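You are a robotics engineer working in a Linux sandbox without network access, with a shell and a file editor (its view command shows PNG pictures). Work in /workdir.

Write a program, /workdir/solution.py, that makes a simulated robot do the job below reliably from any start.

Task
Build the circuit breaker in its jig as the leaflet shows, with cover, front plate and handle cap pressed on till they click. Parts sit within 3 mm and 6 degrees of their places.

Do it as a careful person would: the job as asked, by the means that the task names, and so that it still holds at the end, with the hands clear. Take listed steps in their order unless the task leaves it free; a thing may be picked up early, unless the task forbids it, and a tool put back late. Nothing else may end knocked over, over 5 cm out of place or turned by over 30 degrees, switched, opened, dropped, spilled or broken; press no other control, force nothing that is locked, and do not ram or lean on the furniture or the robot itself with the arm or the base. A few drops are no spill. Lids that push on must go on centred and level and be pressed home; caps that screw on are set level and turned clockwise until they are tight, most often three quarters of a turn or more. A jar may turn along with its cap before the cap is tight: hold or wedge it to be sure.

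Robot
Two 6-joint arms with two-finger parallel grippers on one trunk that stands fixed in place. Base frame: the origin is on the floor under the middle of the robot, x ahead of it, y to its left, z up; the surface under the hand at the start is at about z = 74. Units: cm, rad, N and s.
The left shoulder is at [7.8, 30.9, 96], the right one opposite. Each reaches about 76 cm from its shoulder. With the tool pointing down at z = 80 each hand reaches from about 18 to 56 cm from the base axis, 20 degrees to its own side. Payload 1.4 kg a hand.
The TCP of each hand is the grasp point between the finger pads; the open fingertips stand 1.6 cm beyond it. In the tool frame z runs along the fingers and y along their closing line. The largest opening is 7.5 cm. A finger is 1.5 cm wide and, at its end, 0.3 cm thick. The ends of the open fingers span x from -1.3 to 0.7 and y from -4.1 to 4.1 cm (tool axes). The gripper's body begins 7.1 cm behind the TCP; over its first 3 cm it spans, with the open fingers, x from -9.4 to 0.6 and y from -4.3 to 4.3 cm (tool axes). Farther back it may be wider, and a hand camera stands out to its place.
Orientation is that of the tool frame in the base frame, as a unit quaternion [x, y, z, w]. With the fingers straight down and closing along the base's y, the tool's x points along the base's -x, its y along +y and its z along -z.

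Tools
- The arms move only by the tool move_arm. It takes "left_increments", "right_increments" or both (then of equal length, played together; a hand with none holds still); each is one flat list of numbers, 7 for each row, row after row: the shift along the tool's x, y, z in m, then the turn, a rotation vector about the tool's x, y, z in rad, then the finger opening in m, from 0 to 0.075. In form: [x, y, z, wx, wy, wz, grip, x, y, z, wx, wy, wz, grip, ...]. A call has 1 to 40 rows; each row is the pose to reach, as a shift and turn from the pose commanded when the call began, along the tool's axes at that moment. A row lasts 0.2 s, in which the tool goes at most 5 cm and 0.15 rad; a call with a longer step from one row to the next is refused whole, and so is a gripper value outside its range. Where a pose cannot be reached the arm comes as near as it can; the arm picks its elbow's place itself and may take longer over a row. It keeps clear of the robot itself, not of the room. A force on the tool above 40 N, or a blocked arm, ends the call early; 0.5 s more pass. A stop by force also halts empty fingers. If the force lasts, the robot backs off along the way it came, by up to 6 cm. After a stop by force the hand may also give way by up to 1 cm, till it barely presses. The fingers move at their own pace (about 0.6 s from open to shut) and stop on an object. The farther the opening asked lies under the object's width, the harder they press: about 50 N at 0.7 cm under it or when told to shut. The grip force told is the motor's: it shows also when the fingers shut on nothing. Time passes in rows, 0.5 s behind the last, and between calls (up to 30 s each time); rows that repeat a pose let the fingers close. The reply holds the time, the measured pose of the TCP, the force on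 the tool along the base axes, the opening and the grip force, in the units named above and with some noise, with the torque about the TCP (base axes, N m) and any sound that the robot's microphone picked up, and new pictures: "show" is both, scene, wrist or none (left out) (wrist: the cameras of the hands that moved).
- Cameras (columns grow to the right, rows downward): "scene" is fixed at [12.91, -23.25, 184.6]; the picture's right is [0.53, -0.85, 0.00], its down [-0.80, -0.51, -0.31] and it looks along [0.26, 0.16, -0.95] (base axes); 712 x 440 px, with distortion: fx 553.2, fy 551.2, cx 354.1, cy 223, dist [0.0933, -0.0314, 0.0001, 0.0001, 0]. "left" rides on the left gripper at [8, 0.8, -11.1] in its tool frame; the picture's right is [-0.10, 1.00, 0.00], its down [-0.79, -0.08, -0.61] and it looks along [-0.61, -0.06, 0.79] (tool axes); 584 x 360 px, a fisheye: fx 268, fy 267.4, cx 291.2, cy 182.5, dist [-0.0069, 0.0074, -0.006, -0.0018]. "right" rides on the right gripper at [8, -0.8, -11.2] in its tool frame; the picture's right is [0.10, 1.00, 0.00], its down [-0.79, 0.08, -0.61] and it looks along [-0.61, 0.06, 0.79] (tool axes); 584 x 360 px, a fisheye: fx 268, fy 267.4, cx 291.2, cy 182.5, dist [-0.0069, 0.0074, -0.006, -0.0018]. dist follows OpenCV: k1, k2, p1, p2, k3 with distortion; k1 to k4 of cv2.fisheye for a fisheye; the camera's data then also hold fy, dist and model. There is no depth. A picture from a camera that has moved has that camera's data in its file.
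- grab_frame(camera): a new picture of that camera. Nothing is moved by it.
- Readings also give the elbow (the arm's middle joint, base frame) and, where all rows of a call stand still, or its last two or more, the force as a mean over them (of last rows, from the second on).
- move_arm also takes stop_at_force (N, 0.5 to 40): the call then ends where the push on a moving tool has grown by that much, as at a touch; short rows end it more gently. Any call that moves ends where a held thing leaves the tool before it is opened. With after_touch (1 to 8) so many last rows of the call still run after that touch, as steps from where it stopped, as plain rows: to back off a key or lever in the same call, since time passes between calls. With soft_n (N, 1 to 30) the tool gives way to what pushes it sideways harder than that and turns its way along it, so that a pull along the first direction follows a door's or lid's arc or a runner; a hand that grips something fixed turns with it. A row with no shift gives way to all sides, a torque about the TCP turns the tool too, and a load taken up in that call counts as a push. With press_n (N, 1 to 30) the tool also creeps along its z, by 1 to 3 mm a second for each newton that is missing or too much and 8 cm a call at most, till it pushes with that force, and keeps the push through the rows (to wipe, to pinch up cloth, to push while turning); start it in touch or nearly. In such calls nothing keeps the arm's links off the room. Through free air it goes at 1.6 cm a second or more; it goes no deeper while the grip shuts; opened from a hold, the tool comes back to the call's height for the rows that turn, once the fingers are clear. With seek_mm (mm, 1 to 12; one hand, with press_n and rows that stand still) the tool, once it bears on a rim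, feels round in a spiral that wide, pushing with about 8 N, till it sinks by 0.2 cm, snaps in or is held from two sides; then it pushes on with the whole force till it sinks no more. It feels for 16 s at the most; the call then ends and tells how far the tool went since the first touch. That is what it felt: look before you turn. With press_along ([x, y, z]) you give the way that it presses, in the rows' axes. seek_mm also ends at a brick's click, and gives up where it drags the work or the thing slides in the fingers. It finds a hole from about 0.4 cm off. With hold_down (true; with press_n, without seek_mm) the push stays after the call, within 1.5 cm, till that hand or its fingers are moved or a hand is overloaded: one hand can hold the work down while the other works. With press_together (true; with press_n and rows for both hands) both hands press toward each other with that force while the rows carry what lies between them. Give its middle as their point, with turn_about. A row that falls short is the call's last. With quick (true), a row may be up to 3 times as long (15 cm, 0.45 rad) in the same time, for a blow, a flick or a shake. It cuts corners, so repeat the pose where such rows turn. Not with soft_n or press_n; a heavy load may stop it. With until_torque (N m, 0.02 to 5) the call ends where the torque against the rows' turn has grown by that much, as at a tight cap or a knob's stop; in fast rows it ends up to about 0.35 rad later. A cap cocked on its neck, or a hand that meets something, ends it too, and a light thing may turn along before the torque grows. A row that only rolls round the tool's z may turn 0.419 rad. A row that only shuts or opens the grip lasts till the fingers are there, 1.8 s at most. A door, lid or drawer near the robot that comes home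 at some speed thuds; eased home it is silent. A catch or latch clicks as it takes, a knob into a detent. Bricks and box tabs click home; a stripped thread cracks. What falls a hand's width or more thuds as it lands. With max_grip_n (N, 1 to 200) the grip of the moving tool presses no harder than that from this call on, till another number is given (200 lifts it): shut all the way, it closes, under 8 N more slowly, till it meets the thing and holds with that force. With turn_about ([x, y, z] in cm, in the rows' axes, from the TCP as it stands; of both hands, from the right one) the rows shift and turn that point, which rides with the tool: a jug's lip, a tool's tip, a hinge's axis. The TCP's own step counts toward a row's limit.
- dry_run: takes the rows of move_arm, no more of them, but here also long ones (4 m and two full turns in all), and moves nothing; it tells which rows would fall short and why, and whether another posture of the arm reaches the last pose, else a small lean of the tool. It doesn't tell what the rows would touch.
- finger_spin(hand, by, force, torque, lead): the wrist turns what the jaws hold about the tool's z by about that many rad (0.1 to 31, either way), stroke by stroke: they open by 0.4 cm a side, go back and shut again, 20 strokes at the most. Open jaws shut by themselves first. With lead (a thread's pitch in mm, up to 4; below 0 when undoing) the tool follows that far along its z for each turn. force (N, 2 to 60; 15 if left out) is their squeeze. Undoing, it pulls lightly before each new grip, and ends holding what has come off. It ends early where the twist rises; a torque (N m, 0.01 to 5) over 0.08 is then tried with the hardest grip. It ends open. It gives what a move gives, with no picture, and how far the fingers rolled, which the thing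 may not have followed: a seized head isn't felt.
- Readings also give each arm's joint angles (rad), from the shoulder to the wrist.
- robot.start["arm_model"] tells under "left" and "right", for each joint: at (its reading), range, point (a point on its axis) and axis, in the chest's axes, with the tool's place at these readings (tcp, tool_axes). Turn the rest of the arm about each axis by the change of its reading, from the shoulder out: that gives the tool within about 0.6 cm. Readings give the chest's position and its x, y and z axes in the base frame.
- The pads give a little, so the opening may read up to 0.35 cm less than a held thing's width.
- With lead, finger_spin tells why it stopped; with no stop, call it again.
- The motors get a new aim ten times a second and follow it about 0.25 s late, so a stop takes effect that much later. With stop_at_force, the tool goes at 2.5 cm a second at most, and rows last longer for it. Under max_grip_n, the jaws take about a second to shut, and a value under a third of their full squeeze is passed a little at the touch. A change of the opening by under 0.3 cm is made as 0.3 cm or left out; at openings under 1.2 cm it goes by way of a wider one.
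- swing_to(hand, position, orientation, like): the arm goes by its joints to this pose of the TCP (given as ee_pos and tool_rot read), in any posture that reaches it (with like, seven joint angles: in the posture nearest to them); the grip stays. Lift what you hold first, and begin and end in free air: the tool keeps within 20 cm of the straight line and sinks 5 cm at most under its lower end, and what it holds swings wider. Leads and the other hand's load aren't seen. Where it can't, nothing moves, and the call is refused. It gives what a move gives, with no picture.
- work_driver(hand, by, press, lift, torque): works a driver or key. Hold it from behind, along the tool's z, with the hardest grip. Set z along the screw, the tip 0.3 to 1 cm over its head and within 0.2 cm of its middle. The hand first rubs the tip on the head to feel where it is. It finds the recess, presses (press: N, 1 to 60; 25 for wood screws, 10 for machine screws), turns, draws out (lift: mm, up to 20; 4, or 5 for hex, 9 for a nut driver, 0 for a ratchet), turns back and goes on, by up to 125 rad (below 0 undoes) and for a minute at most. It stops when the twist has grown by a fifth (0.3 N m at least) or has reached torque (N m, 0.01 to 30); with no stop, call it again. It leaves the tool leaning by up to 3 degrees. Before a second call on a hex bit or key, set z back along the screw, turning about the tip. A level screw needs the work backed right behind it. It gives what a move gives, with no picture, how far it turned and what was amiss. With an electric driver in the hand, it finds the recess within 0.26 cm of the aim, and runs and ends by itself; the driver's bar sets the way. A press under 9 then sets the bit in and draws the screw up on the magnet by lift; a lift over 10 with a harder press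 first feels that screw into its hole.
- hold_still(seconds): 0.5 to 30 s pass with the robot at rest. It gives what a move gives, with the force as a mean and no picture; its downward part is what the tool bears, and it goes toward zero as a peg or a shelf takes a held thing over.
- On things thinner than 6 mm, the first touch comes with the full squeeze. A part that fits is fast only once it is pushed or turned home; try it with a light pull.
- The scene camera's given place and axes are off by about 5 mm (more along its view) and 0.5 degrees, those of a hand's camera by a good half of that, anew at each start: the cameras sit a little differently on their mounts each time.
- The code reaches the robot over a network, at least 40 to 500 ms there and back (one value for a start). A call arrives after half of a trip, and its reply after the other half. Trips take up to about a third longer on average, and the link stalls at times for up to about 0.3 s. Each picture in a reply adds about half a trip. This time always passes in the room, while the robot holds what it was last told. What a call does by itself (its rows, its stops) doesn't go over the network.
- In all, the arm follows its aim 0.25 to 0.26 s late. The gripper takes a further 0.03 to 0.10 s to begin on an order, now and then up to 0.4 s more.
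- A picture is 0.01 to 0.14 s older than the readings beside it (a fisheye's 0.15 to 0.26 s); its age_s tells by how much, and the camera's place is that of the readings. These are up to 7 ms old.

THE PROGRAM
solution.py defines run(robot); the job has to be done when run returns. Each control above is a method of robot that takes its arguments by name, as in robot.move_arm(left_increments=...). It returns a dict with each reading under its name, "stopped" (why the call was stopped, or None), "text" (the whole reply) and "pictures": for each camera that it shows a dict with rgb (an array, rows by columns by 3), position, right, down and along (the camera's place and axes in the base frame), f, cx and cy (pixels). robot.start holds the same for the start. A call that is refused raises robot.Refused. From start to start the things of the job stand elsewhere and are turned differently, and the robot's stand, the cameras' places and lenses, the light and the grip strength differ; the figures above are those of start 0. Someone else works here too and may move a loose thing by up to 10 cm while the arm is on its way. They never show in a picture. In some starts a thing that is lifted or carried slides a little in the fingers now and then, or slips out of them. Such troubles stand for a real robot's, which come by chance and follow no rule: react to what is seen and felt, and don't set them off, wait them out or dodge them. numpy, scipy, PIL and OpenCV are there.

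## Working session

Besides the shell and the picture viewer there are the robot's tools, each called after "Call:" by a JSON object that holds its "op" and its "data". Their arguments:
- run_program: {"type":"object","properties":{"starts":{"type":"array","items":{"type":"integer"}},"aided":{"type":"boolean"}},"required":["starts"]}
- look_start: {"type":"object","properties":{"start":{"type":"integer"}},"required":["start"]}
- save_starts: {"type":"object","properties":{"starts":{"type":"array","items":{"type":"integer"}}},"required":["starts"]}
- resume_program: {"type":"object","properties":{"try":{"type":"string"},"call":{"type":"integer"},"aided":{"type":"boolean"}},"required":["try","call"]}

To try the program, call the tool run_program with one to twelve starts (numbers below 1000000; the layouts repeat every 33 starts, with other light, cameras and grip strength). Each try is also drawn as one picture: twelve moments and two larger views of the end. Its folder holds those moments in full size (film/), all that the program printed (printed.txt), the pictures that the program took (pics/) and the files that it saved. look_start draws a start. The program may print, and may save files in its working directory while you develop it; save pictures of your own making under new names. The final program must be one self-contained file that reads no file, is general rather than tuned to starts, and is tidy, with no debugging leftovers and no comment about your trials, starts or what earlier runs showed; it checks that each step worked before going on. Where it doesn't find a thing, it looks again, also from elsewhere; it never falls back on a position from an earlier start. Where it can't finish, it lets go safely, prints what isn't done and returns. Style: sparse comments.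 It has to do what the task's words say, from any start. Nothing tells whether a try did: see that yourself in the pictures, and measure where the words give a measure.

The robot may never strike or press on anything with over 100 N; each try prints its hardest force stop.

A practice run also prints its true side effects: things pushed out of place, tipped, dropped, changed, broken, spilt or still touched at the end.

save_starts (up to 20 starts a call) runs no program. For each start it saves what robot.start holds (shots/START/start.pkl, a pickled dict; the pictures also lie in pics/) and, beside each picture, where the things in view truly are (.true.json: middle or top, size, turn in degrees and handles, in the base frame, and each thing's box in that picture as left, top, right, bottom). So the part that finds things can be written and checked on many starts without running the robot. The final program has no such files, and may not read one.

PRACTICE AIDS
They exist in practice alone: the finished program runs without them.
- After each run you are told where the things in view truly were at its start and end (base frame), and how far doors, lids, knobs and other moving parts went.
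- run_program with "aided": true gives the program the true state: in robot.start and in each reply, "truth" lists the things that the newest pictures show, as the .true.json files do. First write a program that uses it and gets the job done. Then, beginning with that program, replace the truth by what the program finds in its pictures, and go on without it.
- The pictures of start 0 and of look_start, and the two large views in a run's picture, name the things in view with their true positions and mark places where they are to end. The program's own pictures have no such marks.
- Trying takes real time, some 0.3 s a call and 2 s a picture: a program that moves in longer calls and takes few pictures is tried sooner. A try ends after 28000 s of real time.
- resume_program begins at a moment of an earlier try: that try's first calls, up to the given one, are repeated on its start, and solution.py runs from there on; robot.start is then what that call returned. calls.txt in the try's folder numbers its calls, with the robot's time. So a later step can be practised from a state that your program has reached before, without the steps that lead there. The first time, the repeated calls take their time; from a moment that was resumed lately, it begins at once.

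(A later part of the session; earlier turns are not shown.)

```bash
cd /workdir && ls && wc -l src/*.py && cat build.sh && cat src/a_base.py src/b_shape.py src/c_parts.py
```

```text
an1.py
ba.py
build.sh
cal37.pkl
crops.py
dev.py
devlog.py
fake.py
fit2.py
fit3.py
fit4.py
fit5.py
fit6.py
fit7.py
fit_finger.pkl
fitfinger.py
fitpart.py
fk2.py
fkfit.py
fuse1.py
fuse2.py
geo.py
jigm.py
old
partm.py
pics
runs
shots
sight.pkl
slam0.py
solution.py
src
start0
stats1.py
stock
t1.py
t10.py
t11.py
t2.py
t3.py
t4.py
t5.py
t6.py
t7.py
t8.py
t9.py
tones.py
v
x1.py
x2.py
x3.py
x4.py
xlib.py
  100 src/a_base.py
  124 src/b_shape.py
  142 src/c_parts.py
  188 src/d_view.py
   77 src/e_chain.py
  103 src/f_arm.py
   70 src/g_relief.py
  140 src/h_world.py
  242 src/i_find.py
  211 src/j_plan.py
  135 src/k_work.py
 1532 total
#!/bin/bash
cd /workdir; cat src/*.py "$@" > solution.py
import functools
import itertools

import cv2
import numpy as np
from scipy import fft
from scipy.spatial import ConvexHull
from scipy.spatial.transform import Rotation

EX, EY, EZ = np.eye(3)
DOWN = np.diag([-1.0, 1, -1, 1])


# ---------------------------------------------------------------- geometry (cm, rad)

def skew(v):
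    return np.array([[0, -v[2], v[1]], [v[2], 0, -v[0]], [-v[1], v[0], 0]])


def rot(v):
    angle = np.sqrt(np.dot(v, v))
    if angle < 1e-12:
        return np.eye(3)
    k = skew(np.asarray(v) / angle)
    return np.eye(3) + np.sin(angle) * k + (1 - np.cos(angle)) * k @ k


def rotvec(r):
    v = np.stack([r[..., 2, 1] - r[..., 1, 2], r[..., 0, 2] - r[..., 2, 0], r[..., 1, 0] - r[..., 0, 1]], -1) / 2
    s, c = np.linalg.norm(v, axis=-1), (np.trace(r, axis1=-2, axis2=-1) - 1) / 2
    if np.min(c) < -0.99:
        return Rotation.from_matrix(r).as_rotvec()
    return v * (np.arctan2(s, c) / np.maximum(s, 1e-12))[..., None]


def pose(p=(0, 0, 0), r=None):
    t = np.eye(4)
    t[:3, 3] = p
    if r is not None:
        t[:3, :3] = r
    return t


def turn(axis, degrees):
    return pose(r=rot(axis * np.radians(degrees)))


def inv(t):
    back = np.array(t)
    back[..., :3, :3] = np.swapaxes(t[..., :3, :3], -1, -2)
    back[..., :3, 3:] = -back[..., :3, :3] @ t[..., :3, 3:]
    return back


def apply(t, points):
    points = np.asarray(points, float)
    if points.ndim == 1:
        return t[..., :3, :3] @ points + t[..., :3, 3]
    return points @ np.swapaxes(t[..., :3, :3], -1, -2) + t[..., None, :3, 3]


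def twist(d):
    return pose(d[:3], rot(d[3:]))


def untwist(t):
    return np.concatenate([t[..., :3, 3], rotvec(t[..., :3, :3])], -1)


def adjoint(t):
    """Carries a twist from the frame t to the frame that t is given in."""
    r = t[:3, :3]
    return np.block([[r, skew(t[:3, 3]) @ r], [0 * r, r]])


def shifted(t, d):
    moved = np.array(t)
    moved[..., :3, 3] += d
    return moved


def heading(t):
    return np.degrees(np.arctan2(t[1, 0] - t[0, 1], t[0, 0] + t[1, 1]))


def tilt(t):
    return np.degrees(np.arccos(np.clip(t[..., 2, 2], -1, 1)))


def wrap(degrees):
    return (degrees + 180) % 360 - 180


def norm(v):
    return float(np.linalg.norm(v))



class Trouble(Exception):
    """A step that did not work."""

# ---------------------------------------------------------------- shapes

PAINT = {  # colour of an upper face and of a side face, with the mat as it is given here
    'mat': ((100, 160, 130), (65, 104, 85)), 'board': ((150, 88, 63), (84, 55, 38)),
    'black': ((62, 59, 60), (27, 26, 26)), 'hole': ((52, 50, 51), (30, 29, 28)),
    'steel': ((218, 210, 213), (108, 116, 108)), 'copper': ((224, 129, 74), (85, 63, 32)),
    'red': ((232, 74, 70), (121, 34, 27)), 'brown': ((155, 97, 70), (97, 56, 30)),
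    'cream': ((243, 230, 210), (132, 125, 100)), 'white': ((250, 240, 243), (134, 134, 128)),
    'orange': ((270, 146, 86), (150, 85, 40)), 'blue': ((105, 143, 222), (19, 66, 124)),
    'navy': ((51, 93, 170), (12, 40, 88)), 'yellow': ((258, 220, 78), (140, 118, 22)),
    'grey': ((165, 162, 165), (78, 83, 91)), 'mirror': ((185, 182, 183), (83, 107, 94)),
    'slate': ((80, 76, 78), (37, 34, 31)), 'brass': ((163, 140, 76), (95, 97, 43)),
    'stack': ((110, 112, 114), (62, 62, 60)), 'paper': ((230, 214, 203), (200, 188, 176)),
    'finger': ((55, 55, 55), (50, 52, 51)),
}
PAINTS = list(PAINT)
TONES = np.array(list(PAINT.values()), np.float32)
FINGER = PAINTS.index('finger')


def box(paint, x0, x1, y0, y1, z0, z1):
    return paint, np.array(list(itertools.product((x0, x1), (y0, y1), (z0, z1))), float)


def patch(paint, x0, x1, y0, y1, z):
    return box(paint, x0, x1, y0, y1, z - 0.01, z + 0.01)


def peg(paint, centre, radius, length, axis=2, sides=8):
    a = (np.arange(sides) + 0.5) * 2 * np.pi / sides
    ring = [(radius * np.cos(t), radius * np.sin(t), h) for h in (0, length) for t in a]
    return paint, np.roll(np.array(ring), axis + 1, axis=1) + centre


def mirrored(solids, axis=1):
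    return solids + [(paint, v * (1 - 2 * np.eye(3)[axis])) for paint, v in solids]


def spread(solids, offsets):
    return [(paint, v + o) for o in offsets for paint, v in solids]


class Shape:
    """A thing made of painted convex solids."""

    def __init__(self, solids, step=0.25):
        planes, first, paints, ends, sides, points, base = [], [], [], [], [], [], 0
        for paint, v in solids:
            faces = []
            for eq in ConvexHull(v).equations:
                if not any(np.abs(eq - f).max() < 1e-6 for f in faces):
                    faces.append(eq)
            faces = np.array(faces)
            on = np.abs(v @ faces[:, :3].T + faces[:, 3]) < 1e-6
            size = np.ptp(v, axis=0)
            thin = int(np.argmin(size))
            for i, j in itertools.combinations(range(len(v)), 2):
                shared = np.flatnonzero(on[i] & on[j])
                doubled = size[thin] < 0.05 and min(v[i, thin], v[j, thin]) < v[:, thin].mean()
                if len(shared) == 2 and not doubled and paint != 'finger':
                    ends.append((base + i, base + j))
                    sides.append(shared + len(planes) if size[thin] >= 0.05 else (-1, -1))
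            first.append(len(planes))
            planes += list(faces)
            paints += [PAINTS.index(paint)] * len(faces)
            points.append(v)
            base += len(v)
        self.solids, self.points = points, np.vstack(points)
        self.planes, self.paints, counts = np.array(planes), np.array(paints), np.diff(first + [len(planes)])
        self.groups = [np.array(first)[counts == n, None] + np.arange(n) for n in np.unique(counts)]
        self.lo, self.hi = self.points.min(0), self.points.max(0)
        self.centre, self.radius = (self.lo + self.hi) / 2, norm(self.hi - self.lo) / 2
        marks = []
        for (i, j), faces in zip(ends, sides):
            n = int(norm(self.points[i] - self.points[j]) / step + 0.4)
            marks += [(i, j, *faces, (k + 0.5) / n) for k in range(n)]
        marks = np.array(marks).reshape(-1, 5)
        self.ends, self.sides, self.share = marks[:, :2].astype(int), marks[:, 2:4].astype(int), marks[:, 4:]
        a, b = self.points[self.ends[:, 0]], self.points[self.ends[:, 1]]
        self.marks = a + (b - a) * self.share
        self.tangents = (b - a) / np.linalg.norm(b - a, axis=1, keepdims=True)

    def cast(self, origin, rays):
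        """Distance to the first face along each ray (own frame), and that face."""
        gap = self.planes[:, :3] @ origin + self.planes[:, 3]
        scaled = (-self.planes[:, :3] / np.where(gap == 0, 1e-9, gap)[:, None]).astype(np.float32)
        rays = np.ascontiguousarray(rays.T, np.float32)
        nearest, face = np.full(rays.shape[1], 1e-6, np.float32), np.zeros(rays.shape[1], int)
        for group in self.groups:
            ranked = np.take_along_axis(group, np.argsort(-gap[group], 1), 1)
            count = np.maximum((gap[group] > 0).sum(1, keepdims=True), 1)
            front = np.take_along_axis(ranked, np.minimum(np.arange(count.max()), count - 1), 1).T
            back = np.take_along_axis(ranked, np.maximum(np.arange(count.min(), group.shape[1]), count), 1).T
            entering = (scaled[front.ravel()] @ rays).reshape(*front.shape, -1)  # inverse distances
            enter = entering.min(0)
            enter *= enter > (scaled[back.ravel()] @ rays).reshape(*back.shape, -1).max(0)
            i = np.flatnonzero(enter.max(0) > nearest)
            solid = enter[:, i].argmax(0)
            nearest[i], face[i] = enter[solid, i], front[entering[:, solid, i].argmin(0), solid]
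        return 1 / nearest, face


def cast(things, origin, rays):
    """Depth, paint, upward part of the normal and thing met by each ray; the mat where none is met."""
    n = len(rays)
    depth, paint, which = np.full(n, 1e4), np.zeros(n, int), np.full(n, -1)
    normal = np.tile(EZ, (n, 1))
    for k, (shape, t) in enumerate(things):
        to = apply(t, shape.centre) - origin
        near = np.flatnonzero(to @ to - np.maximum(rays @ to, 0) ** 2 < shape.radius ** 2)
        for part in np.array_split(near, len(near) // 2000 + 1) if len(near) else ():
            d, face = shape.cast(apply(inv(t), origin), rays[part] @ t[:3, :3])
            hit = d < depth[part]
            i, face = part[hit], face[hit]
            depth[i], paint[i], which[i] = d[hit], shape.paints[face], k
            normal[i] = shape.planes[face, :3] @ t[:3, :3].T
    return depth, paint, normal, which


def tone(paint, normal):
    up = np.clip(normal[:, 2:], 0, 1)
    return TONES[paint, 0] * up + TONES[paint, 1] * (1 - up)



# ---------------------------------------------------------------- the kit
# Parts are given as they stand in the breaker: x away from the robot, y to the left, z from their foot.

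TABLE, POLE = 74.0, 3.4
SLOTS = (-3.9, -1.3, 1.3, 3.9)
POLES = [(0, k * POLE, 0) for k in (-1, 0, 1)]


def bolt(x, y, z):
    return [peg('steel', (x, y, z), 0.67, 0.08, sides=12), peg('hole', (x, y, z), 0.48, 0.54, sides=6)]


def lug(inner, outer):
    return [box('steel', inner, outer, -0.97, 0.97, 0.35, 3.2), peg('hole', ((inner + outer) / 2, 0, 3.3), 0.29, 0.02, sides=6),
            peg('hole', (outer - 0.01, 0, 1.4), 0.71, 0.02, axis=0, sides=10)]


def accessory(paint):
    return [box(paint, -1.5, 1.5, -1.1, 1.1, 0, 2.15)]


def jig_solids():
    quarter = bolt(7.9, 7.3, 0.81) + [
        box('steel', 6.79, 9.11, 5.41, 6.12, 0.81, 2.04), box('steel', 8.41, 9.11, 3.89, 5.41, 0.81, 2.04),
        box('black', 0.7, 6.95, 1.6, 1.8, 1.31, 3.62), box('black', 7.03, 7.22, 1.21, 2.19, 1.31, 3.62),
        box('black', 7.22, 8.25, 1.21, 1.4, 1.31, 3.62), box('black', 7.22, 8.25, 2, 2.19, 1.31, 3.62),
        box('black', 2.2, 2.34, 4.62, 4.98, 1.31, 3.62), box('black', 8, 8.25, 2.19, 4.98, 0.81, 1.92)]
    half = [box('black', -8.25, 8.25, 4.98, 5.25, 0.81, 3.62), box('black', -0.7, 0.7, 1.6, 1.8, 1.31, 2.36)]
    for x in (-6.19, -2.83, 3.22, 6.18):
        half += [box('black', x - 0.07, x + 0.07, y0, y1, 1.31, 3.62) for y0, y1 in ((1.24, 2.16), (4.64, 4.98))]
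    return (mirrored(mirrored(quarter, 0) + half) + mirrored([box('black', 8, 8.25, -1.21, 1.21, 0.81, 1.92)], 0)
            + spread([patch('board', -5.61, -3.4, -0.81, 0.81, 1.31)], POLES)
            + [box('board', -9.46, 9.46, -8.32, 8.32, 0, 0.81), box('black', -8.24, 8.24, -5.24, 5.24, 0.81, 1.31),
               box('black', 2.09, 2.31, -4.98, 4.98, 1.31, 1.8)])


def cover_solids():
    half = [box('white', -1.57, 1.57, 4.58, 5.26, 0.85, 3.63), box('white', -1.57, 1.57, 0.8, 2.26, 0.85, 3.63),
            box('grey', -1.57, 1.57, 2.26, 4.58, 2.2, 2.4), box('black', -1.2, 1.2, 0.8, 1.68, 3.63, 5.13)]
    end = [box('white', 1.57, 6.31, -5.26, 5.26, 0.85, 3.63), box('black', 1.2, 1.78, -1.68, 1.68, 3.63, 5.13)]
    vents = [patch('hole', x - 0.12, x + 0.12, -1.09, 1.09, 3.63) for x in (3.8, 4.4, 5, 5.6)]
    tabs = mirrored(mirrored([box('white', 1.35, 2.1, 4.65, 4.9, 0, 0.85)], 0))
    return (mirrored(half) + mirrored(end, 0) + spread(vents, POLES) + tabs
            + [patch('orange', -5.81, -3.31, 1.01, 4.41, 3.63)])


class Kind:
    """What a thing looks like, where it belongs and how it may be held.

    seats: places in the jig. holds: (closing axes, reluctance, bounds of the block that is held).
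    lead: height over its seat at which the part meets its guides. drop: how far it may slide in by itself.
    """

    def __init__(self, name, solids, marker, count=1, seats=(), holds=(), lead=0.0, drop=0.0, turns=(0,), press=()):
        self.name, self.shape, self.marker, self.count = name, Shape(solids), PAINTS.index(marker), count
        self.seats = [pose(s[:3]) @ turn(EZ, s[3] if len(s) > 3 else 0) for s in seats]
        self.holds, self.lead, self.drop, self.press = holds, lead, drop, press
        self.turns = [turn(EZ, a) for a in turns]
        bounds = np.array([(v.min(0), v.max(0)) for v in self.shape.solids])
        bulk = np.ptp(bounds, axis=1).prod(1)
        self.balance = bulk @ bounds.mean(1) / bulk.sum()
        faces = np.unique(ConvexHull(self.shape.points).equations.round(4), axis=0)
        heights = -faces[:, :3] @ self.balance - faces[:, 3]
        stable = (heights[:, None] * (faces[:, :3] @ faces[:, :3].T) <= heights + 1e-3).all(1)
        self.rests = [np.eye(4)]
        for face in faces[stable & (heights < 1.5 * self.balance[2])]:
            if all(rest[2, :3] @ face[:3] > -0.95 for rest in self.rests):
                axis = np.cross(EZ, face[:3]) if face[2] < 0.999 else EY
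                self.rests.append(pose((0, 0, -face[3]), rot(axis / norm(axis) * np.arccos(-face[2]))))


JIG = Kind('jig', jig_solids(), 'board')
RACK_SOLIDS = [box('navy', -6.5, 6.5, -2.2, 2.2, 0, 0.5)] + mirrored(bolt(5.67, 0, 0.5), 0) + spread(
    mirrored([box('navy', 0.24, 0.55, -1.6, 1.6, 0.5, 2)], 0), [(x, 0, 0) for x in SLOTS])
RACK = Kind('rack', RACK_SOLIDS, 'navy', seats=[(x, 0, 0.5, 90) for x in SLOTS])
FULL_RACK = Kind('rack', RACK_SOLIDS + [box('grey', x - 0.14, x + 0.14, -2.75, 2.75, 0.5, 6.1) for x in SLOTS], 'navy')
CONTACT = Kind('fixed contact', lug(1.33, 2.75) + [
    box('copper', -2.75, 2.75, -1.01, 1.01, 0, 0.35), box('steel', -2.47, -1.85, -0.37, 0.37, 0.35, 0.51)],
    'copper', 3, [(5.17, y, 1.31) for y in (0, POLE, -POLE)],
    [('xy', 0, 1.33, 2.75, -0.97, 0.97, 0, 3.2)], lead=0.65, drop=0.4)
SPLITTER = Kind('splitter pack', mirrored([
    box('red', -1.26, 1.28, 1.29, 1.51, 0, 3.92), box('steel', -1.12, -0.02, 0.65, 1.29, 3.78, 3.88),
    box('stack', -1.12, -0.02, 0.65, 1.29, 0.2, 3.78)]) + [
    box('red', 1.2, 1.28, -1.29, 1.29, 0, 3.75), box('steel', -0.02, 1.26, -1.29, 1.29, 3.78, 3.88),
    box('stack', -0.02, 1.2, -1.29, 1.29, 0.2, 3.78)],
    'red', 3, [(4.7, y, 1.66) for y in (0, POLE, -POLE)],
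    [('y', 0, -1.26, 1.28, -1.51, 1.51, 0, 3.92), ('x', 0.2, -1.26, 1.28, 0.65, 1.51, 0, 3.9),
     ('x', 0.2, -1.26, 1.28, -1.51, -0.65, 0, 3.9)], lead=1.96, drop=1.2)
TRIP = Kind('trip unit', lug(-0.98, -2.43) + mirrored([box('brown', -0.36, 2.45, 1.3, 1.52, 0, 4.25)]) + [
    box('steel', -0.36, 2.45, -1.3, 1.3, 4.1, 4.25), peg('blue', (1.36, 0, 4.25), 0.53, 0.06, sides=10),
    box('brown', 2.25, 2.45, -1.3, 1.3, 0, 1.15), box('copper', -2.43, -0.1, -1, 1, 0, 0.35),
    box('hole', -0.2, 2.2, -1.3, 1.3, 0.35, 4.1), box('stack', 2.2, 2.3, -0.8, 0.8, 1.15, 4.1)],
    'brown', 3, [(-5.46, y, 1.31) for y in (0, POLE, -POLE)],
    [('y', 0, -0.36, 2.45, -1.52, 1.52, 0, 4.25), ('x', 0.3, -0.36, 2.45, -1.52, 1.52, 0, 4.25),
     ('y', 0.3, -2.43, -0.98, -0.97, 0.97, 0, 3.2)], lead=2.31, drop=1.3)
CROSSBAR = Kind('contact crossbar', spread([
    box('cream', -2.65, -0.67, -1.08, 1.08, 0, 2.5), patch('copper', -2.36, -0.67, -0.34, 0.34, 2.5),
    box('copper', -0.67, 2.64, -0.4, 0.4, 0.45, 1.17)], POLES) + [box('cream', -2.27, -1.05, -4.88, 4.88, 0.1, 1.32)],
    'cream', 1, [(1.66, 0, 2.28)], [('xy', 0, -2.65, -0.67, y - 1.08, y + 1.08, 0, 2.5) for _, y, _ in POLES], lead=2.9, drop=0.4)
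TOGGLE = Kind('toggle mechanism', mirrored([
    box('mirror', -2.14, -0.4, 1.21, 1.48, 0, 4.55), box('mirror', 0.96, 2.14, 1.21, 1.48, 0, 4.55),
    box('mirror', -0.4, 0.96, 1.21, 1.48, 2.3, 4.55), box('hole', -1.7, 1.82, 0.41, 1.21, 3.8, 4.54)]) + [
    box('mirror', 0, 0.52, -0.39, 0.39, 4.55, 7.45), box('steel', -2.07, 2.04, -0.4, 0.4, 4.25, 4.56),
    box('brass', -2.04, -1.74, -1.21, 1.21, 4, 4.3), box('brass', 1.8, 2.1, -1.21, 1.21, 4, 4.3)],
    'hole', 1, [(-0.28, 0, 1.31)], [('y', 0, -2.14, 2.14, -1.48, 1.48, 2.3, 4.55), ('xy', 1, 0, 0.52, -0.39, 0.39, 4.55, 7.45)], lead=3.5, drop=0.4)
COVER = Kind('cover', cover_solids(), 'orange', 1, [(0, 0, 2.77)],
             [('xy', 0, -1.78, 1.78, -1.68, 1.68, 3.63, 5.13)], lead=2.1, press=[(0, 0, 0)])
ALARM = Kind('alarm switch', accessory('yellow'), 'yellow', 1, [(0, 3.42, 5.17)],
             [('xy', 0, -1.5, 1.5, -1.1, 1.1, 0, 2.15)], lead=1.23, drop=0.6, turns=(0, 180))
SHUNT = Kind('shunt release', accessory('blue'), 'blue', 1, [(0, -3.42, 5.17)], ALARM.holds, lead=1.23, drop=0.6,
             turns=(0, 180))
PLATE = Kind('front plate', mirrored([
    box('slate', -2.7, 2.7, 1.8, 5.03, 1.17, 1.37), box('slate', -2.7, 2.7, 4.83, 5.03, 0, 1.17)]) + mirrored([
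    box('slate', 2.5, 2.7, -4.83, 4.83, 0, 1.17), box('slate', 1.88, 2.7, -1.8, 1.8, 1.17, 1.37)], 0) + [
    patch('orange', -2.68, -2.07, -4.9, 4.9, 1.37)],
    'orange', 1, [(0, 0, 6.4)], [('x', 0, -2.7, 2.7, -5.03, 5.03, 0, 1.37)], lead=1.1)
CAP = Kind('handle cap', [box('red', -0.65, 0.65, -1.09, 1.09, 0, 2.18), patch('hole', -0.33, 0.33, -0.45, 0.45, 0)],
           'red', 1, [(0, 0, 7.9)], [('xy', 0, -0.65, 0.65, -1.09, 1.09, 0, 2.18)], lead=0.9, turns=(0, 180))
BARRIER = Kind('phase barrier', [box('grey', -2.75, -1.96, -0.25, 0.25, 0, 5.6), box('grey', -1.96, 2.75, -0.14, 0.14, 0, 5.6)],
               'grey', 4, [(x, y, 1.31, a) for x, a in ((10.03, 0), (-10.03, 180)) for y in (1.7, -1.7)],
               [('y', 0, -1.96, 2.75, -0.14, 0.14, 0, 5.6), ('x', 1, -2.75, 2.75, -0.25, 0.25, 0, 5.6)], lead=2.31)
LEAFLET = Kind('leaflet', [('paper', apply(turn(EY, -60), box('paper', 0, 29.7, -21, 21, -0.3, 0)[1]))], 'paper')
STAND = Shape([box('paper', x, 19, -21, 21, 0, min(1.73 * x + 1, 26)) for x in np.arange(0, 15, 0.5)], step=99)
ORDER = [CONTACT, SPLITTER, TRIP, CROSSBAR, TOGGLE, COVER, ALARM, SHUNT, PLATE, CAP, BARRIER]


SECTIONS = np.array([(-6.1, 0.48, -6.92, 0.34, 2.48), (-4.73, 0.51, -5.78, 0.26, 2.44),  # z, both x, both y of a finger
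                     (-0.61, 0.59, -2.34, 0.02, 0.66), (1.63, 0.63, -0.47, 0, 0.31)])


def finger_at(z):
    return [np.interp(z, SECTIONS[:, 0], column) for column in SECTIONS.T[1:]]


def finger_solids(opening, paint):
    rings = [[(x, opening / 2 + y, s[0]) for x in s[1:3] for y in s[3:]] for s in SECTIONS]
    return mirrored([(paint, np.array(a + b)) for a, b in zip(rings, rings[1:])])


PALM = [box('finger', -9.4, 0.8, -5, 5, -10, -6.1), box('finger', -7.6, -1.2, -3.2, 3.2, -26, -10)]
```

```bash
cd /workdir && cat src/d_view.py src/e_chain.py src/f_arm.py
```

```text
# ---------------------------------------------------------------- pictures

class View:
    """A picture with the place of its camera (columns: right, down, along)."""

    def __init__(self, picture):
        self.focal = np.array([picture['f'], picture['fy']], float)
        self.middle = np.array([picture['cx'], picture['cy']], float)
        self.dist, self.fisheye = np.array(picture['dist'], float), picture['model'] == 'fisheye'
        axes = np.array([picture['right'], picture['down'], picture['along']], float).T
        self.told = pose(picture['position'], Rotation.from_matrix(axes).as_matrix())
        self.place = self.told
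        rgb = picture['rgb'].astype(np.float32)
        r, g, b = rgb[::3, ::3].reshape(-1, 3).T
        mat = (g > 1.2 * r) & (g > 1.05 * b) & (g > 50)
        gain = TONES[0, 0] / np.percentile(np.c_[r, g, b][mat], 60, axis=0) if mat.sum() > 200 else 1
        self.rgb = cv2.GaussianBlur((rgb * gain).astype(np.float32), (0, 0), 0.6)

    def bend(self, r):
        k = self.dist
        if self.fisheye:
            return r * (1 + r ** 2 * (k[0] + r ** 2 * (k[1] + r ** 2 * (k[2] + r ** 2 * k[3]))))
        r = np.tan(np.minimum(r, 0.95))
        return r * (1 + r ** 2 * (k[0] + r ** 2 * (k[1] + r ** 2 * k[4])))

    def lens(self, p):
        side = np.maximum(np.hypot(p[:, 0], p[:, 1]), 1e-9)
        angle = np.minimum(np.arctan2(side, p[:, 2]), 1.45)
        return p[:, :2] * (self.bend(angle) / side)[:, None] * self.focal + self.middle

    def pixels(self, points):
        return self.lens(apply(inv(self.place), np.reshape(points, (-1, 3))))

    def rays(self, uv):
        d = (np.reshape(uv, (-1, 2)) - self.middle) / self.focal
        r = np.maximum(np.hypot(d[:, 0], d[:, 1]), 1e-9)
        angles = np.linspace(0, 1.45 if self.fisheye else 0.95, 600)
        a = np.interp(r, self.bend(angles), angles)
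        return np.c_[d * (np.sin(a) / r)[:, None], np.cos(a)] @ self.place[:3, :3].T

    def inside(self, uv, margin=4):
        h, w = self.rgb.shape[:2]
        ok = (uv > margin).all(-1) & (uv[..., 0] < w - 1 - margin) & (uv[..., 1] < h - 1 - margin)
        return ok & (np.linalg.norm(uv - self.middle, axis=-1) < 282 - margin) if self.fisheye else ok

    def sample(self, uv, image=None):
        uv = uv.astype(np.float32)
        image = self.rgb if image is None else image
        return cv2.remap(image, uv[..., 0], uv[..., 1], cv2.INTER_LINEAR, borderMode=cv2.BORDER_REPLICATE)


class Outline:
    """The edges of one of the things that a view should show, and the change of colour across them."""

    def __init__(self, view, things, k):
        shape, t = things[k]
        self.view, eye = view, view.place[:3, 3]
        facing = np.r_[shape.planes[:, :3] @ apply(inv(t), eye) + shape.planes[:, 3] > 0, True]
        i = np.flatnonzero(facing[shape.sides].any(1))
        points = apply(t, shape.marks[i])
        uv = view.pixels(points)
        along = (view.pixels(points + shape.tangents[i] @ t[:3, :3].T * 0.01) - uv) * 100
        length = np.linalg.norm(along, axis=1)
        far = np.linalg.norm(points - eye, axis=1)
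        scale = view.focal[0] / far
        ok = view.inside(uv) & (length > 0.3 * scale)
        i, uv, far, length, along = i[ok], uv[ok], far[ok], length[ok], along[ok]
        across = along[:, ::-1] * (1, -1) / length[:, None]
        ok = cast(things, eye, view.rays(uv))[0] > far - 0.06
        i, uv, far, length, across = i[ok], uv[ok], far[ok], length[ok], across[ok]
        met = [cast(things, eye, view.rays(uv + across * s)) for s in (-1.3, 1.3, -3.5, 3.5)]
        change = tone(*met[1][1:3]) - tone(*met[0][1:3])
        contrast = np.linalg.norm(change, axis=1)
        ok = (contrast > 30) & ((met[0][3] == k) | (met[1][3] == k))
        for depth, paint, _, _ in met:
            ok &= (paint != FINGER) | (depth > far)
        self.index, self.across = i[ok], across[ok]
        self.marks, self.contrast = shape.marks[self.index], contrast[ok]
        self.change = change[ok] / contrast[ok, None]
        self.weight = np.minimum(length[ok] / 12, 1)

    def measure(self, t, reach):
        """Offsets of the seen edges in pixels, their weights, and how they vary with a twist of the thing."""
        view, n = self.view, self.across
        if not len(n):
            return np.zeros(0), np.zeros(0), np.zeros((0, 6))
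        local = inv(view.place) @ t
        p = apply(local, self.marks)
        uv = view.lens(p)
        s = np.arange(-reach - 1.5, reach + 1.6, 0.5)
        line = uv[:, None] + n[:, None] * s[:, None]
        along = n[:, None, ::-1] * (1.2, -1.2)
        profile = (view.sample(line) + view.sample(line + along) + view.sample(line - along)) / 3
        slope = profile[:, 4:] - profile[:, :-4]
        match = (slope * self.change[:, None]).sum(2)
        match = match * np.clip(match / (np.linalg.norm(slope, axis=2) + 1e-6), 0, 1) ** 2
        mid, s = match[:, 1:-1], s[3:-3]
        peak = (mid >= match[:, :-2]) & (mid > match[:, 2:])
        fit = np.minimum(mid / self.contrast[:, None], 0.55) * np.exp(-0.5 * (s / reach) ** 2) * peak
        j, each = fit.argmax(1), np.arange(len(n))
        a, b, c = match[each, j], match[each, j + 1], match[each, j + 2]
        offset = s[j] + 0.25 * (a - c) / np.minimum(a - 2 * b + c, -1e-6)
        found = (fit[each, j] > 0.08) & (b > 9)
        weight = found * self.weight * np.clip(b / 35, 0, 1) ** 2
        grad = np.stack([((view.lens(p + local[:3, k] * 0.01) - uv) * n).sum(1) * 100 for k in range(3)], 1)
        self.found = found
        return np.where(found, offset, 0), weight, np.c_[grad, np.cross(self.marks, grad)]


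class Fit:
    """Where the edges put things[k]; spread says how far it may be from where it is given, in the axes of frame."""

    def __init__(self, view, things, k, spread, reaches, frame=None, guess=None):
        things, (shape, prior) = list(things), things[k]
        frame = pose(prior[:3, 3]) if frame is None else frame
        stiff = adjoint(inv(frame) @ prior) / np.array(spread)[:, None]
        stiff, t = stiff.T @ stiff, prior if guess is None else guess
        for n, reach in enumerate(reaches):
            if n % 2 == 0:
                things[k] = shape, t
                outline = Outline(view, things, k)
            offset, weight, slope = outline.measure(t, reach)
            step, away = np.zeros(6), untwist(inv(prior) @ t)
            for tolerance in (0.6, 0.6, 0.3, 0.3, 0.3, 0.3):
                w = weight / (1 + ((offset - slope @ step) / (reach * tolerance)) ** 2) ** 2 / (reach * 0.3) ** 2
                info = slope.T @ (w[:, None] * slope)
                step = np.linalg.solve(info + stiff, slope.T @ (w * offset) - stiff @ away)
            t = t @ twist(step)
        offset = offset - slope @ step
        self.place, self.info, self.pull = t, info, slope.T @ (w * offset)
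        self.seen = outline.weight.sum()
        self.score = ((np.abs(offset) < 1) * (weight > 0)) @ outline.weight / max(self.seen, 8)


def hues(rgb):
    r, g, b = np.moveaxis(np.maximum(rgb, 0) + 12, -1, 0)
    return np.stack([(r - g) / (r + g + b) * 0.7, (2 * b - r - g) / (r + g + b) * 0.4, np.log(r + g + b)], -1)


HUES = hues(TONES)


def misfit(seen, paint, side):
    hue = HUES[paint, side]
    strength = norm(hue[:2])
    u, v = hue[:2] / max(strength, 1e-6) if strength else (1, 0)
    white = np.array([(u, v, 0), (-v, u, 0), (0, 0, 1)]).T / (0.022 + 0.2 * strength, 0.022 + 0.06 * strength, 0.3)
    return np.log1p(np.minimum((((seen - hue) @ white) ** 2).sum(-1), 30) / 2)


def search(view, shape, poses, reach, hidden=(), cells=22):
    """Slides the shape's likeness over the picture. Gives (share explained, pose) for each pose, best first."""
    eye, centre = view.place[:3, 3], apply(poses[0], shape.centre)
    far = norm(centre - eye)
    ahead = (centre - eye) / far
    right = np.cross(ahead, view.place[:3, 1])
    right /= norm(right)
    axes = np.array([right, np.cross(ahead, right), ahead])
    cell = max(shape.radius / cells, far / view.focal[0])
    half, slack = int(shape.radius / cell) + 4, int(reach / cell) + 1
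    u, v = np.meshgrid(*[np.arange(-half - slack, half + slack + 1) * cell] * 2)
    rays = np.stack([u, v, np.full_like(u, far)], -1) @ axes
    rays /= np.linalg.norm(rays, axis=2, keepdims=True)
    uv = view.pixels(eye + rays).reshape(*u.shape, 2)
    seen = hues(view.sample(uv))
    valid = view.inside(uv) & (cast(hidden, eye, rays.reshape(-1, 3))[0] > far).reshape(u.shape)
    as_mat = np.minimum(misfit(seen, 0, 0), misfit(seen, 0, 1))
    other = np.minimum(as_mat, 1.6)
    gains, found, size, padded = {}, [], 2 * half + 1, [fft.next_fast_len(len(u), True)] * 2
    middle = rays[slack:-slack, slack:-slack].reshape(-1, 3)
    for t in poses:
        _, paint, normal, which = cast([(shape, t)], eye, middle)
        code = np.where(which == 0, paint * 2 + (normal[:, 2] < 0.5), -2).reshape(size, size)
        body = (code >= 0).astype(np.uint8)
        code[cv2.dilate(body, np.ones((5, 5), np.uint8)) > body] = -1
        codes = np.unique(code[code > -2])
        for c in set(codes) - set(gains):
            gain = other - misfit(seen, c // 2, c % 2) if c >= 0 else 0.4 - other / 2
            gains[c] = fft.rfft2((gain * valid).astype(np.float32), padded)
        masks = fft.rfft2((code == codes[:, None, None]).astype(np.float32), padded).conj()
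        total = fft.irfft2(sum(gains[c] * mask for c, mask in zip(codes, masks)), padded)[:2 * slack + 1, :2 * slack + 1]
        row, col = np.unravel_index(total.argmax(), total.shape)
        ray = rays[row + half, col + half]
        swing = pose(eye) @ pose(r=rot(np.cross(ahead, ray))) @ pose(-eye)
        found.append((total[row, col] / max(body.sum(), 1), swing @ t))
    return sorted(found, key=lambda f: -f[0])



# ---------------------------------------------------------------- arm kinematics

class Chain:
    """Closed-form kinematics of one arm; the methods take stacks of poses or of joint angles."""

    def __init__(self, start, side):
        model = start['arm_model'][side]
        joints = [0, 1, 3, 4, 5, 6]
        point = np.array(model['point'])[joints] + start['chest position']
        axis = np.array(model['axis'])[joints]
        tool = pose(np.array(model['tcp']) + start['chest position'],
                    Rotation.from_matrix(np.array(model['tool_axes']).T).as_matrix())
        wrist = point[5] + axis[5] * ((point[4] - point[5]) @ axis[5])
        self.base = np.r_[point[0, :2], point[1, 2]]
        self.shoulder = norm(point[1] - self.base)
        self.links = np.linalg.norm(np.diff(np.vstack([point[1:4], wrist]), axis=0), axis=1)
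        self.wrist = apply(inv(tool), wrist)
        q = self.inverse(tool)
        sense = np.sign((self.axes(q) * axis).sum(1))[:, None]
        self.limits = q[:, None] + np.sort(sense * (np.array(model['range']) - np.array(model['at'])[:, None])[joints])

    def inverse(self, t):
        x, z = t[..., :3, 0], t[..., :3, 2]
        w = t[..., :3, 3] + t[..., :3, :3] @ self.wrist - self.base
        swing = np.arctan2(w[..., 1], w[..., 0])
        out = np.stack([np.cos(swing), np.sin(swing), 0 * swing], -1)
        side = np.cross(EZ, out)
        dip = np.arctan2(-z[..., 2], (z * out).sum(-1))
        hinge = -np.sin(dip)[..., None] * out - np.cos(dip)[..., None] * EZ
        a, b, c = self.links
        r = np.hypot(w[..., 0], w[..., 1]) - self.shoulder - c * np.cos(dip)
        h = w[..., 2] + c * np.sin(dip)
        fold = (r * r + h * h - a * a - b * b) / (2 * a * b)
        elbow = np.arccos(np.clip(fold, -1, 1))
        lift = -np.arctan2(h, r) - np.arctan2(b * np.sin(elbow), a + b * np.cos(elbow))
        return np.stack([swing, lift, elbow, dip - lift - elbow, -np.arcsin(np.clip((z * side).sum(-1), -1, 1)),
                         np.arctan2((np.cross(hinge, x) * z).sum(-1), (hinge * x).sum(-1))], -1)

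    def room(self, q):
        """The least angle left to a joint's end or to the stretched arm; below 0 out of reach."""
        return np.minimum(np.minimum(q - self.limits[:, 0], self.limits[:, 1] - q).min(-1), q[..., 2] - 0.3)

    def joints(self, q):
        """Places of the shoulder, the elbow and the two wrist joints."""
        out = np.stack([np.cos(q[..., 0]), np.sin(q[..., 0]), 0 * q[..., 0]], -1)[..., None, :]
        dip = np.cumsum(q[..., 1:4], -1)[..., None]
        steps = self.links[:, None] * (np.cos(dip) * out - np.sin(dip) * EZ)
        return self.base + np.cumsum(np.concatenate([self.shoulder * out, steps], -2), -2)

    def axes(self, q):
        c, s, dip = np.cos(q[..., 0]), np.sin(q[..., 0]), q[..., 1:4].sum(-1)
        side = np.stack([-s, c, 0 * s], -1)
        link = np.stack([c * np.cos(dip), s * np.cos(dip), -np.sin(dip)], -1)
        z = link * np.cos(q[..., 4:5]) - side * np.sin(q[..., 4:5])
        return np.stack([0 * side + EZ, side, side, side, np.cross(side, link), z], -2)

    def forward(self, q):
        axes = self.axes(q)
        hinge, z = axes[..., 4, :], axes[..., 5, :]
        x = hinge * np.cos(q[..., 5:]) + np.cross(z, hinge) * np.sin(q[..., 5:])
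        t = np.zeros(q.shape[:-1] + (4, 4))
        t[..., :3, :3] = np.stack([x, np.cross(z, x), z], -1)
        t[..., :3, 3], t[..., 3, 3] = self.joints(q)[..., 3, :] - t[..., :3, :3] @ self.wrist, 1
        return t

    def loads(self, q):
        """How much the arm's own weight bears on each joint."""
        places, axes, hand = self.joints(q), self.axes(q), apply(self.forward(q), (-4, 0, -12))

        def lever(joint, point):
            return np.cross(axes[..., joint, :], point - places[..., joint - 1, :])[..., 2] / 40

        elbow, wrist = places[..., 1, :], places[..., 2, :]
        return np.stack([0 * q[..., 0], (lever(1, hand) + 0.8 * lever(1, wrist) + lever(1, elbow)) / 2,
                         lever(2, hand) + 0.5 * lever(2, wrist), lever(3, hand), lever(4, hand), 0 * q[..., 0]], -1)


# ---------------------------------------------------------------- an arm

SLIDING = np.array([4, 11, 6, 5.5, 5, 5.5]) / 1000  # how far a moving joint trails its command
STICKING = np.array([8, 17, 14, 11, 9, 9]) / 1000
OPEN = 7.5


class Arm:
    """One arm. Its errors: joint offsets (6), sag (4), place of its base (6) and of its camera (6)."""

    def __init__(self, robot, side):
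        self.robot, self.side, self.chain = robot, side, Chain(robot.start, side)
        self.errors, self.lag, self.grip, self.held = np.zeros(22), np.zeros(6), OPEN, None
        self.note(robot.start)
        self.told_mount = self.mount = inv(self.reading) @ View(robot.start['pictures'][side]).told

    def note(self, reply):
        self.reading = pose(reply[self.side + '_ee_pos'], Rotation.from_quat(reply[self.side + '_tool_rot']).as_matrix())
        self.q, self.opening = self.chain.inverse(self.reading), reply[self.side + '_opening']
        self.force = np.array(reply[self.side + '_wrist_force'])

    def stand(self, errors):
        return pose(self.chain.base) @ twist(errors[10:16]) @ pose(-self.chain.base)

    def true(self, q, errors=None, loads=None):
        errors = self.errors if errors is None else errors
        loads = self.chain.loads(q) if loads is None else loads
        return self.stand(errors) @ self.chain.forward(q + errors[:6] + loads * np.r_[0, errors[6:10], 0])

    def aim(self, t):
        """The joint readings at which the tool truly is at t."""
        q = bent = self.chain.inverse(inv(self.stand(self.errors)) @ t) - self.errors[:6]
        for _ in range(2):
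            q = bent - self.chain.loads(q) * np.r_[0, self.errors[6:10], 0]
        return q

    def room(self, t):
        return self.chain.room(self.aim(t))

    @property
    def tool(self):
        return self.true(self.q)

    @property
    def eye(self):
        return twist(self.errors[16:]) @ self.mount

    def picture(self):
        view = View(self.robot.grab_frame(camera=self.side)['pictures'][self.side])
        view.arm, view.q, view.opening = self, self.chain.inverse(view.told @ inv(self.told_mount)), self.opening
        self.locate(view)
        return view

    def locate(self, view):
        view.tool = self.true(view.q)
        view.place = view.tool @ self.eye

    def play(self, path, grip=None, free=True, **options):
        """Runs through these joint readings, one a row, leading each joint by its friction."""
        self.grip = self.grip if grip is None else float(np.clip(grip, 0, OPEN))
        for part in np.array_split(path, (len(path) + 39) // 40):
            before, origin, rows = self.q, inv(self.chain.forward(self.q + self.lag)), []
            lag, last = self.lag, self.q
            for q in part:
                moving = np.abs(q - last) > 0.0015
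                lag, last = np.where(moving, np.sign(q - last) * SLIDING, lag), np.where(moving, q, last)
                step = untwist(origin @ self.chain.forward(q + lag))
                rows += [*step[:3] / 100, *step[3:], self.grip / 100]
            reply = self.robot.move_arm(**{self.side + '_increments': [float(v) for v in rows]}, **options)
            self.note(reply)
            self.lag = part[-1] + lag - self.q
            if free:
                slid = (np.abs(self.q - before) > 0.012) & (lag * (self.q - before) > 0)
                self.lag = np.where(slid, lag, np.clip(self.lag, -STICKING, STICKING))
            if reply['stopped']:
                self.lag = np.zeros(6)
                break
        return reply

    def timed(self, path, speed):
        """Rows along a finely given path, easing in and out; speed in cm a row."""
        t = self.chain.forward(path)
        steps = untwist(inv(t[:-1]) @ t[1:])
        length = np.maximum(np.linalg.norm(steps[:, :3], axis=1), np.linalg.norm(steps[:, 3:], axis=1) * 30)
        along = np.r_[0, np.cumsum(length + 1e-9)]
        count = int(along[-1] / speed) + 1
        pace = np.r_[0.3, 0.65, np.ones(count - 1), 0.65, 0.3] if count > 1 else np.ones(1)
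        marks = np.cumsum(pace) / pace.sum() * along[-1]
        return np.stack([np.interp(marks, along, joint) for joint in path.T], 1)

    def line(self, a, b):
        shift, swing = b[:3, 3] - a[:3, 3], rotvec(b[:3, :3] @ a[:3, :3].T)
        shares = np.linspace(0, 1, int(norm(shift) + 20 * norm(swing)) + 2)
        return self.aim(np.array([pose(a[:3, 3] + s * shift, rot(s * swing) @ a[:3, :3]) for s in shares]))

    def slide(self, t, speed=2.0, grip=None, rest=1, **options):
        rows = self.timed(self.line(self.tool, t), speed)
        return self.play(np.vstack([rows] + [rows[-1:]] * rest), grip, **options)

    def set_grip(self, opening, **options):
        self.play(np.tile(self.q, (3, 1)), opening, **options)
```

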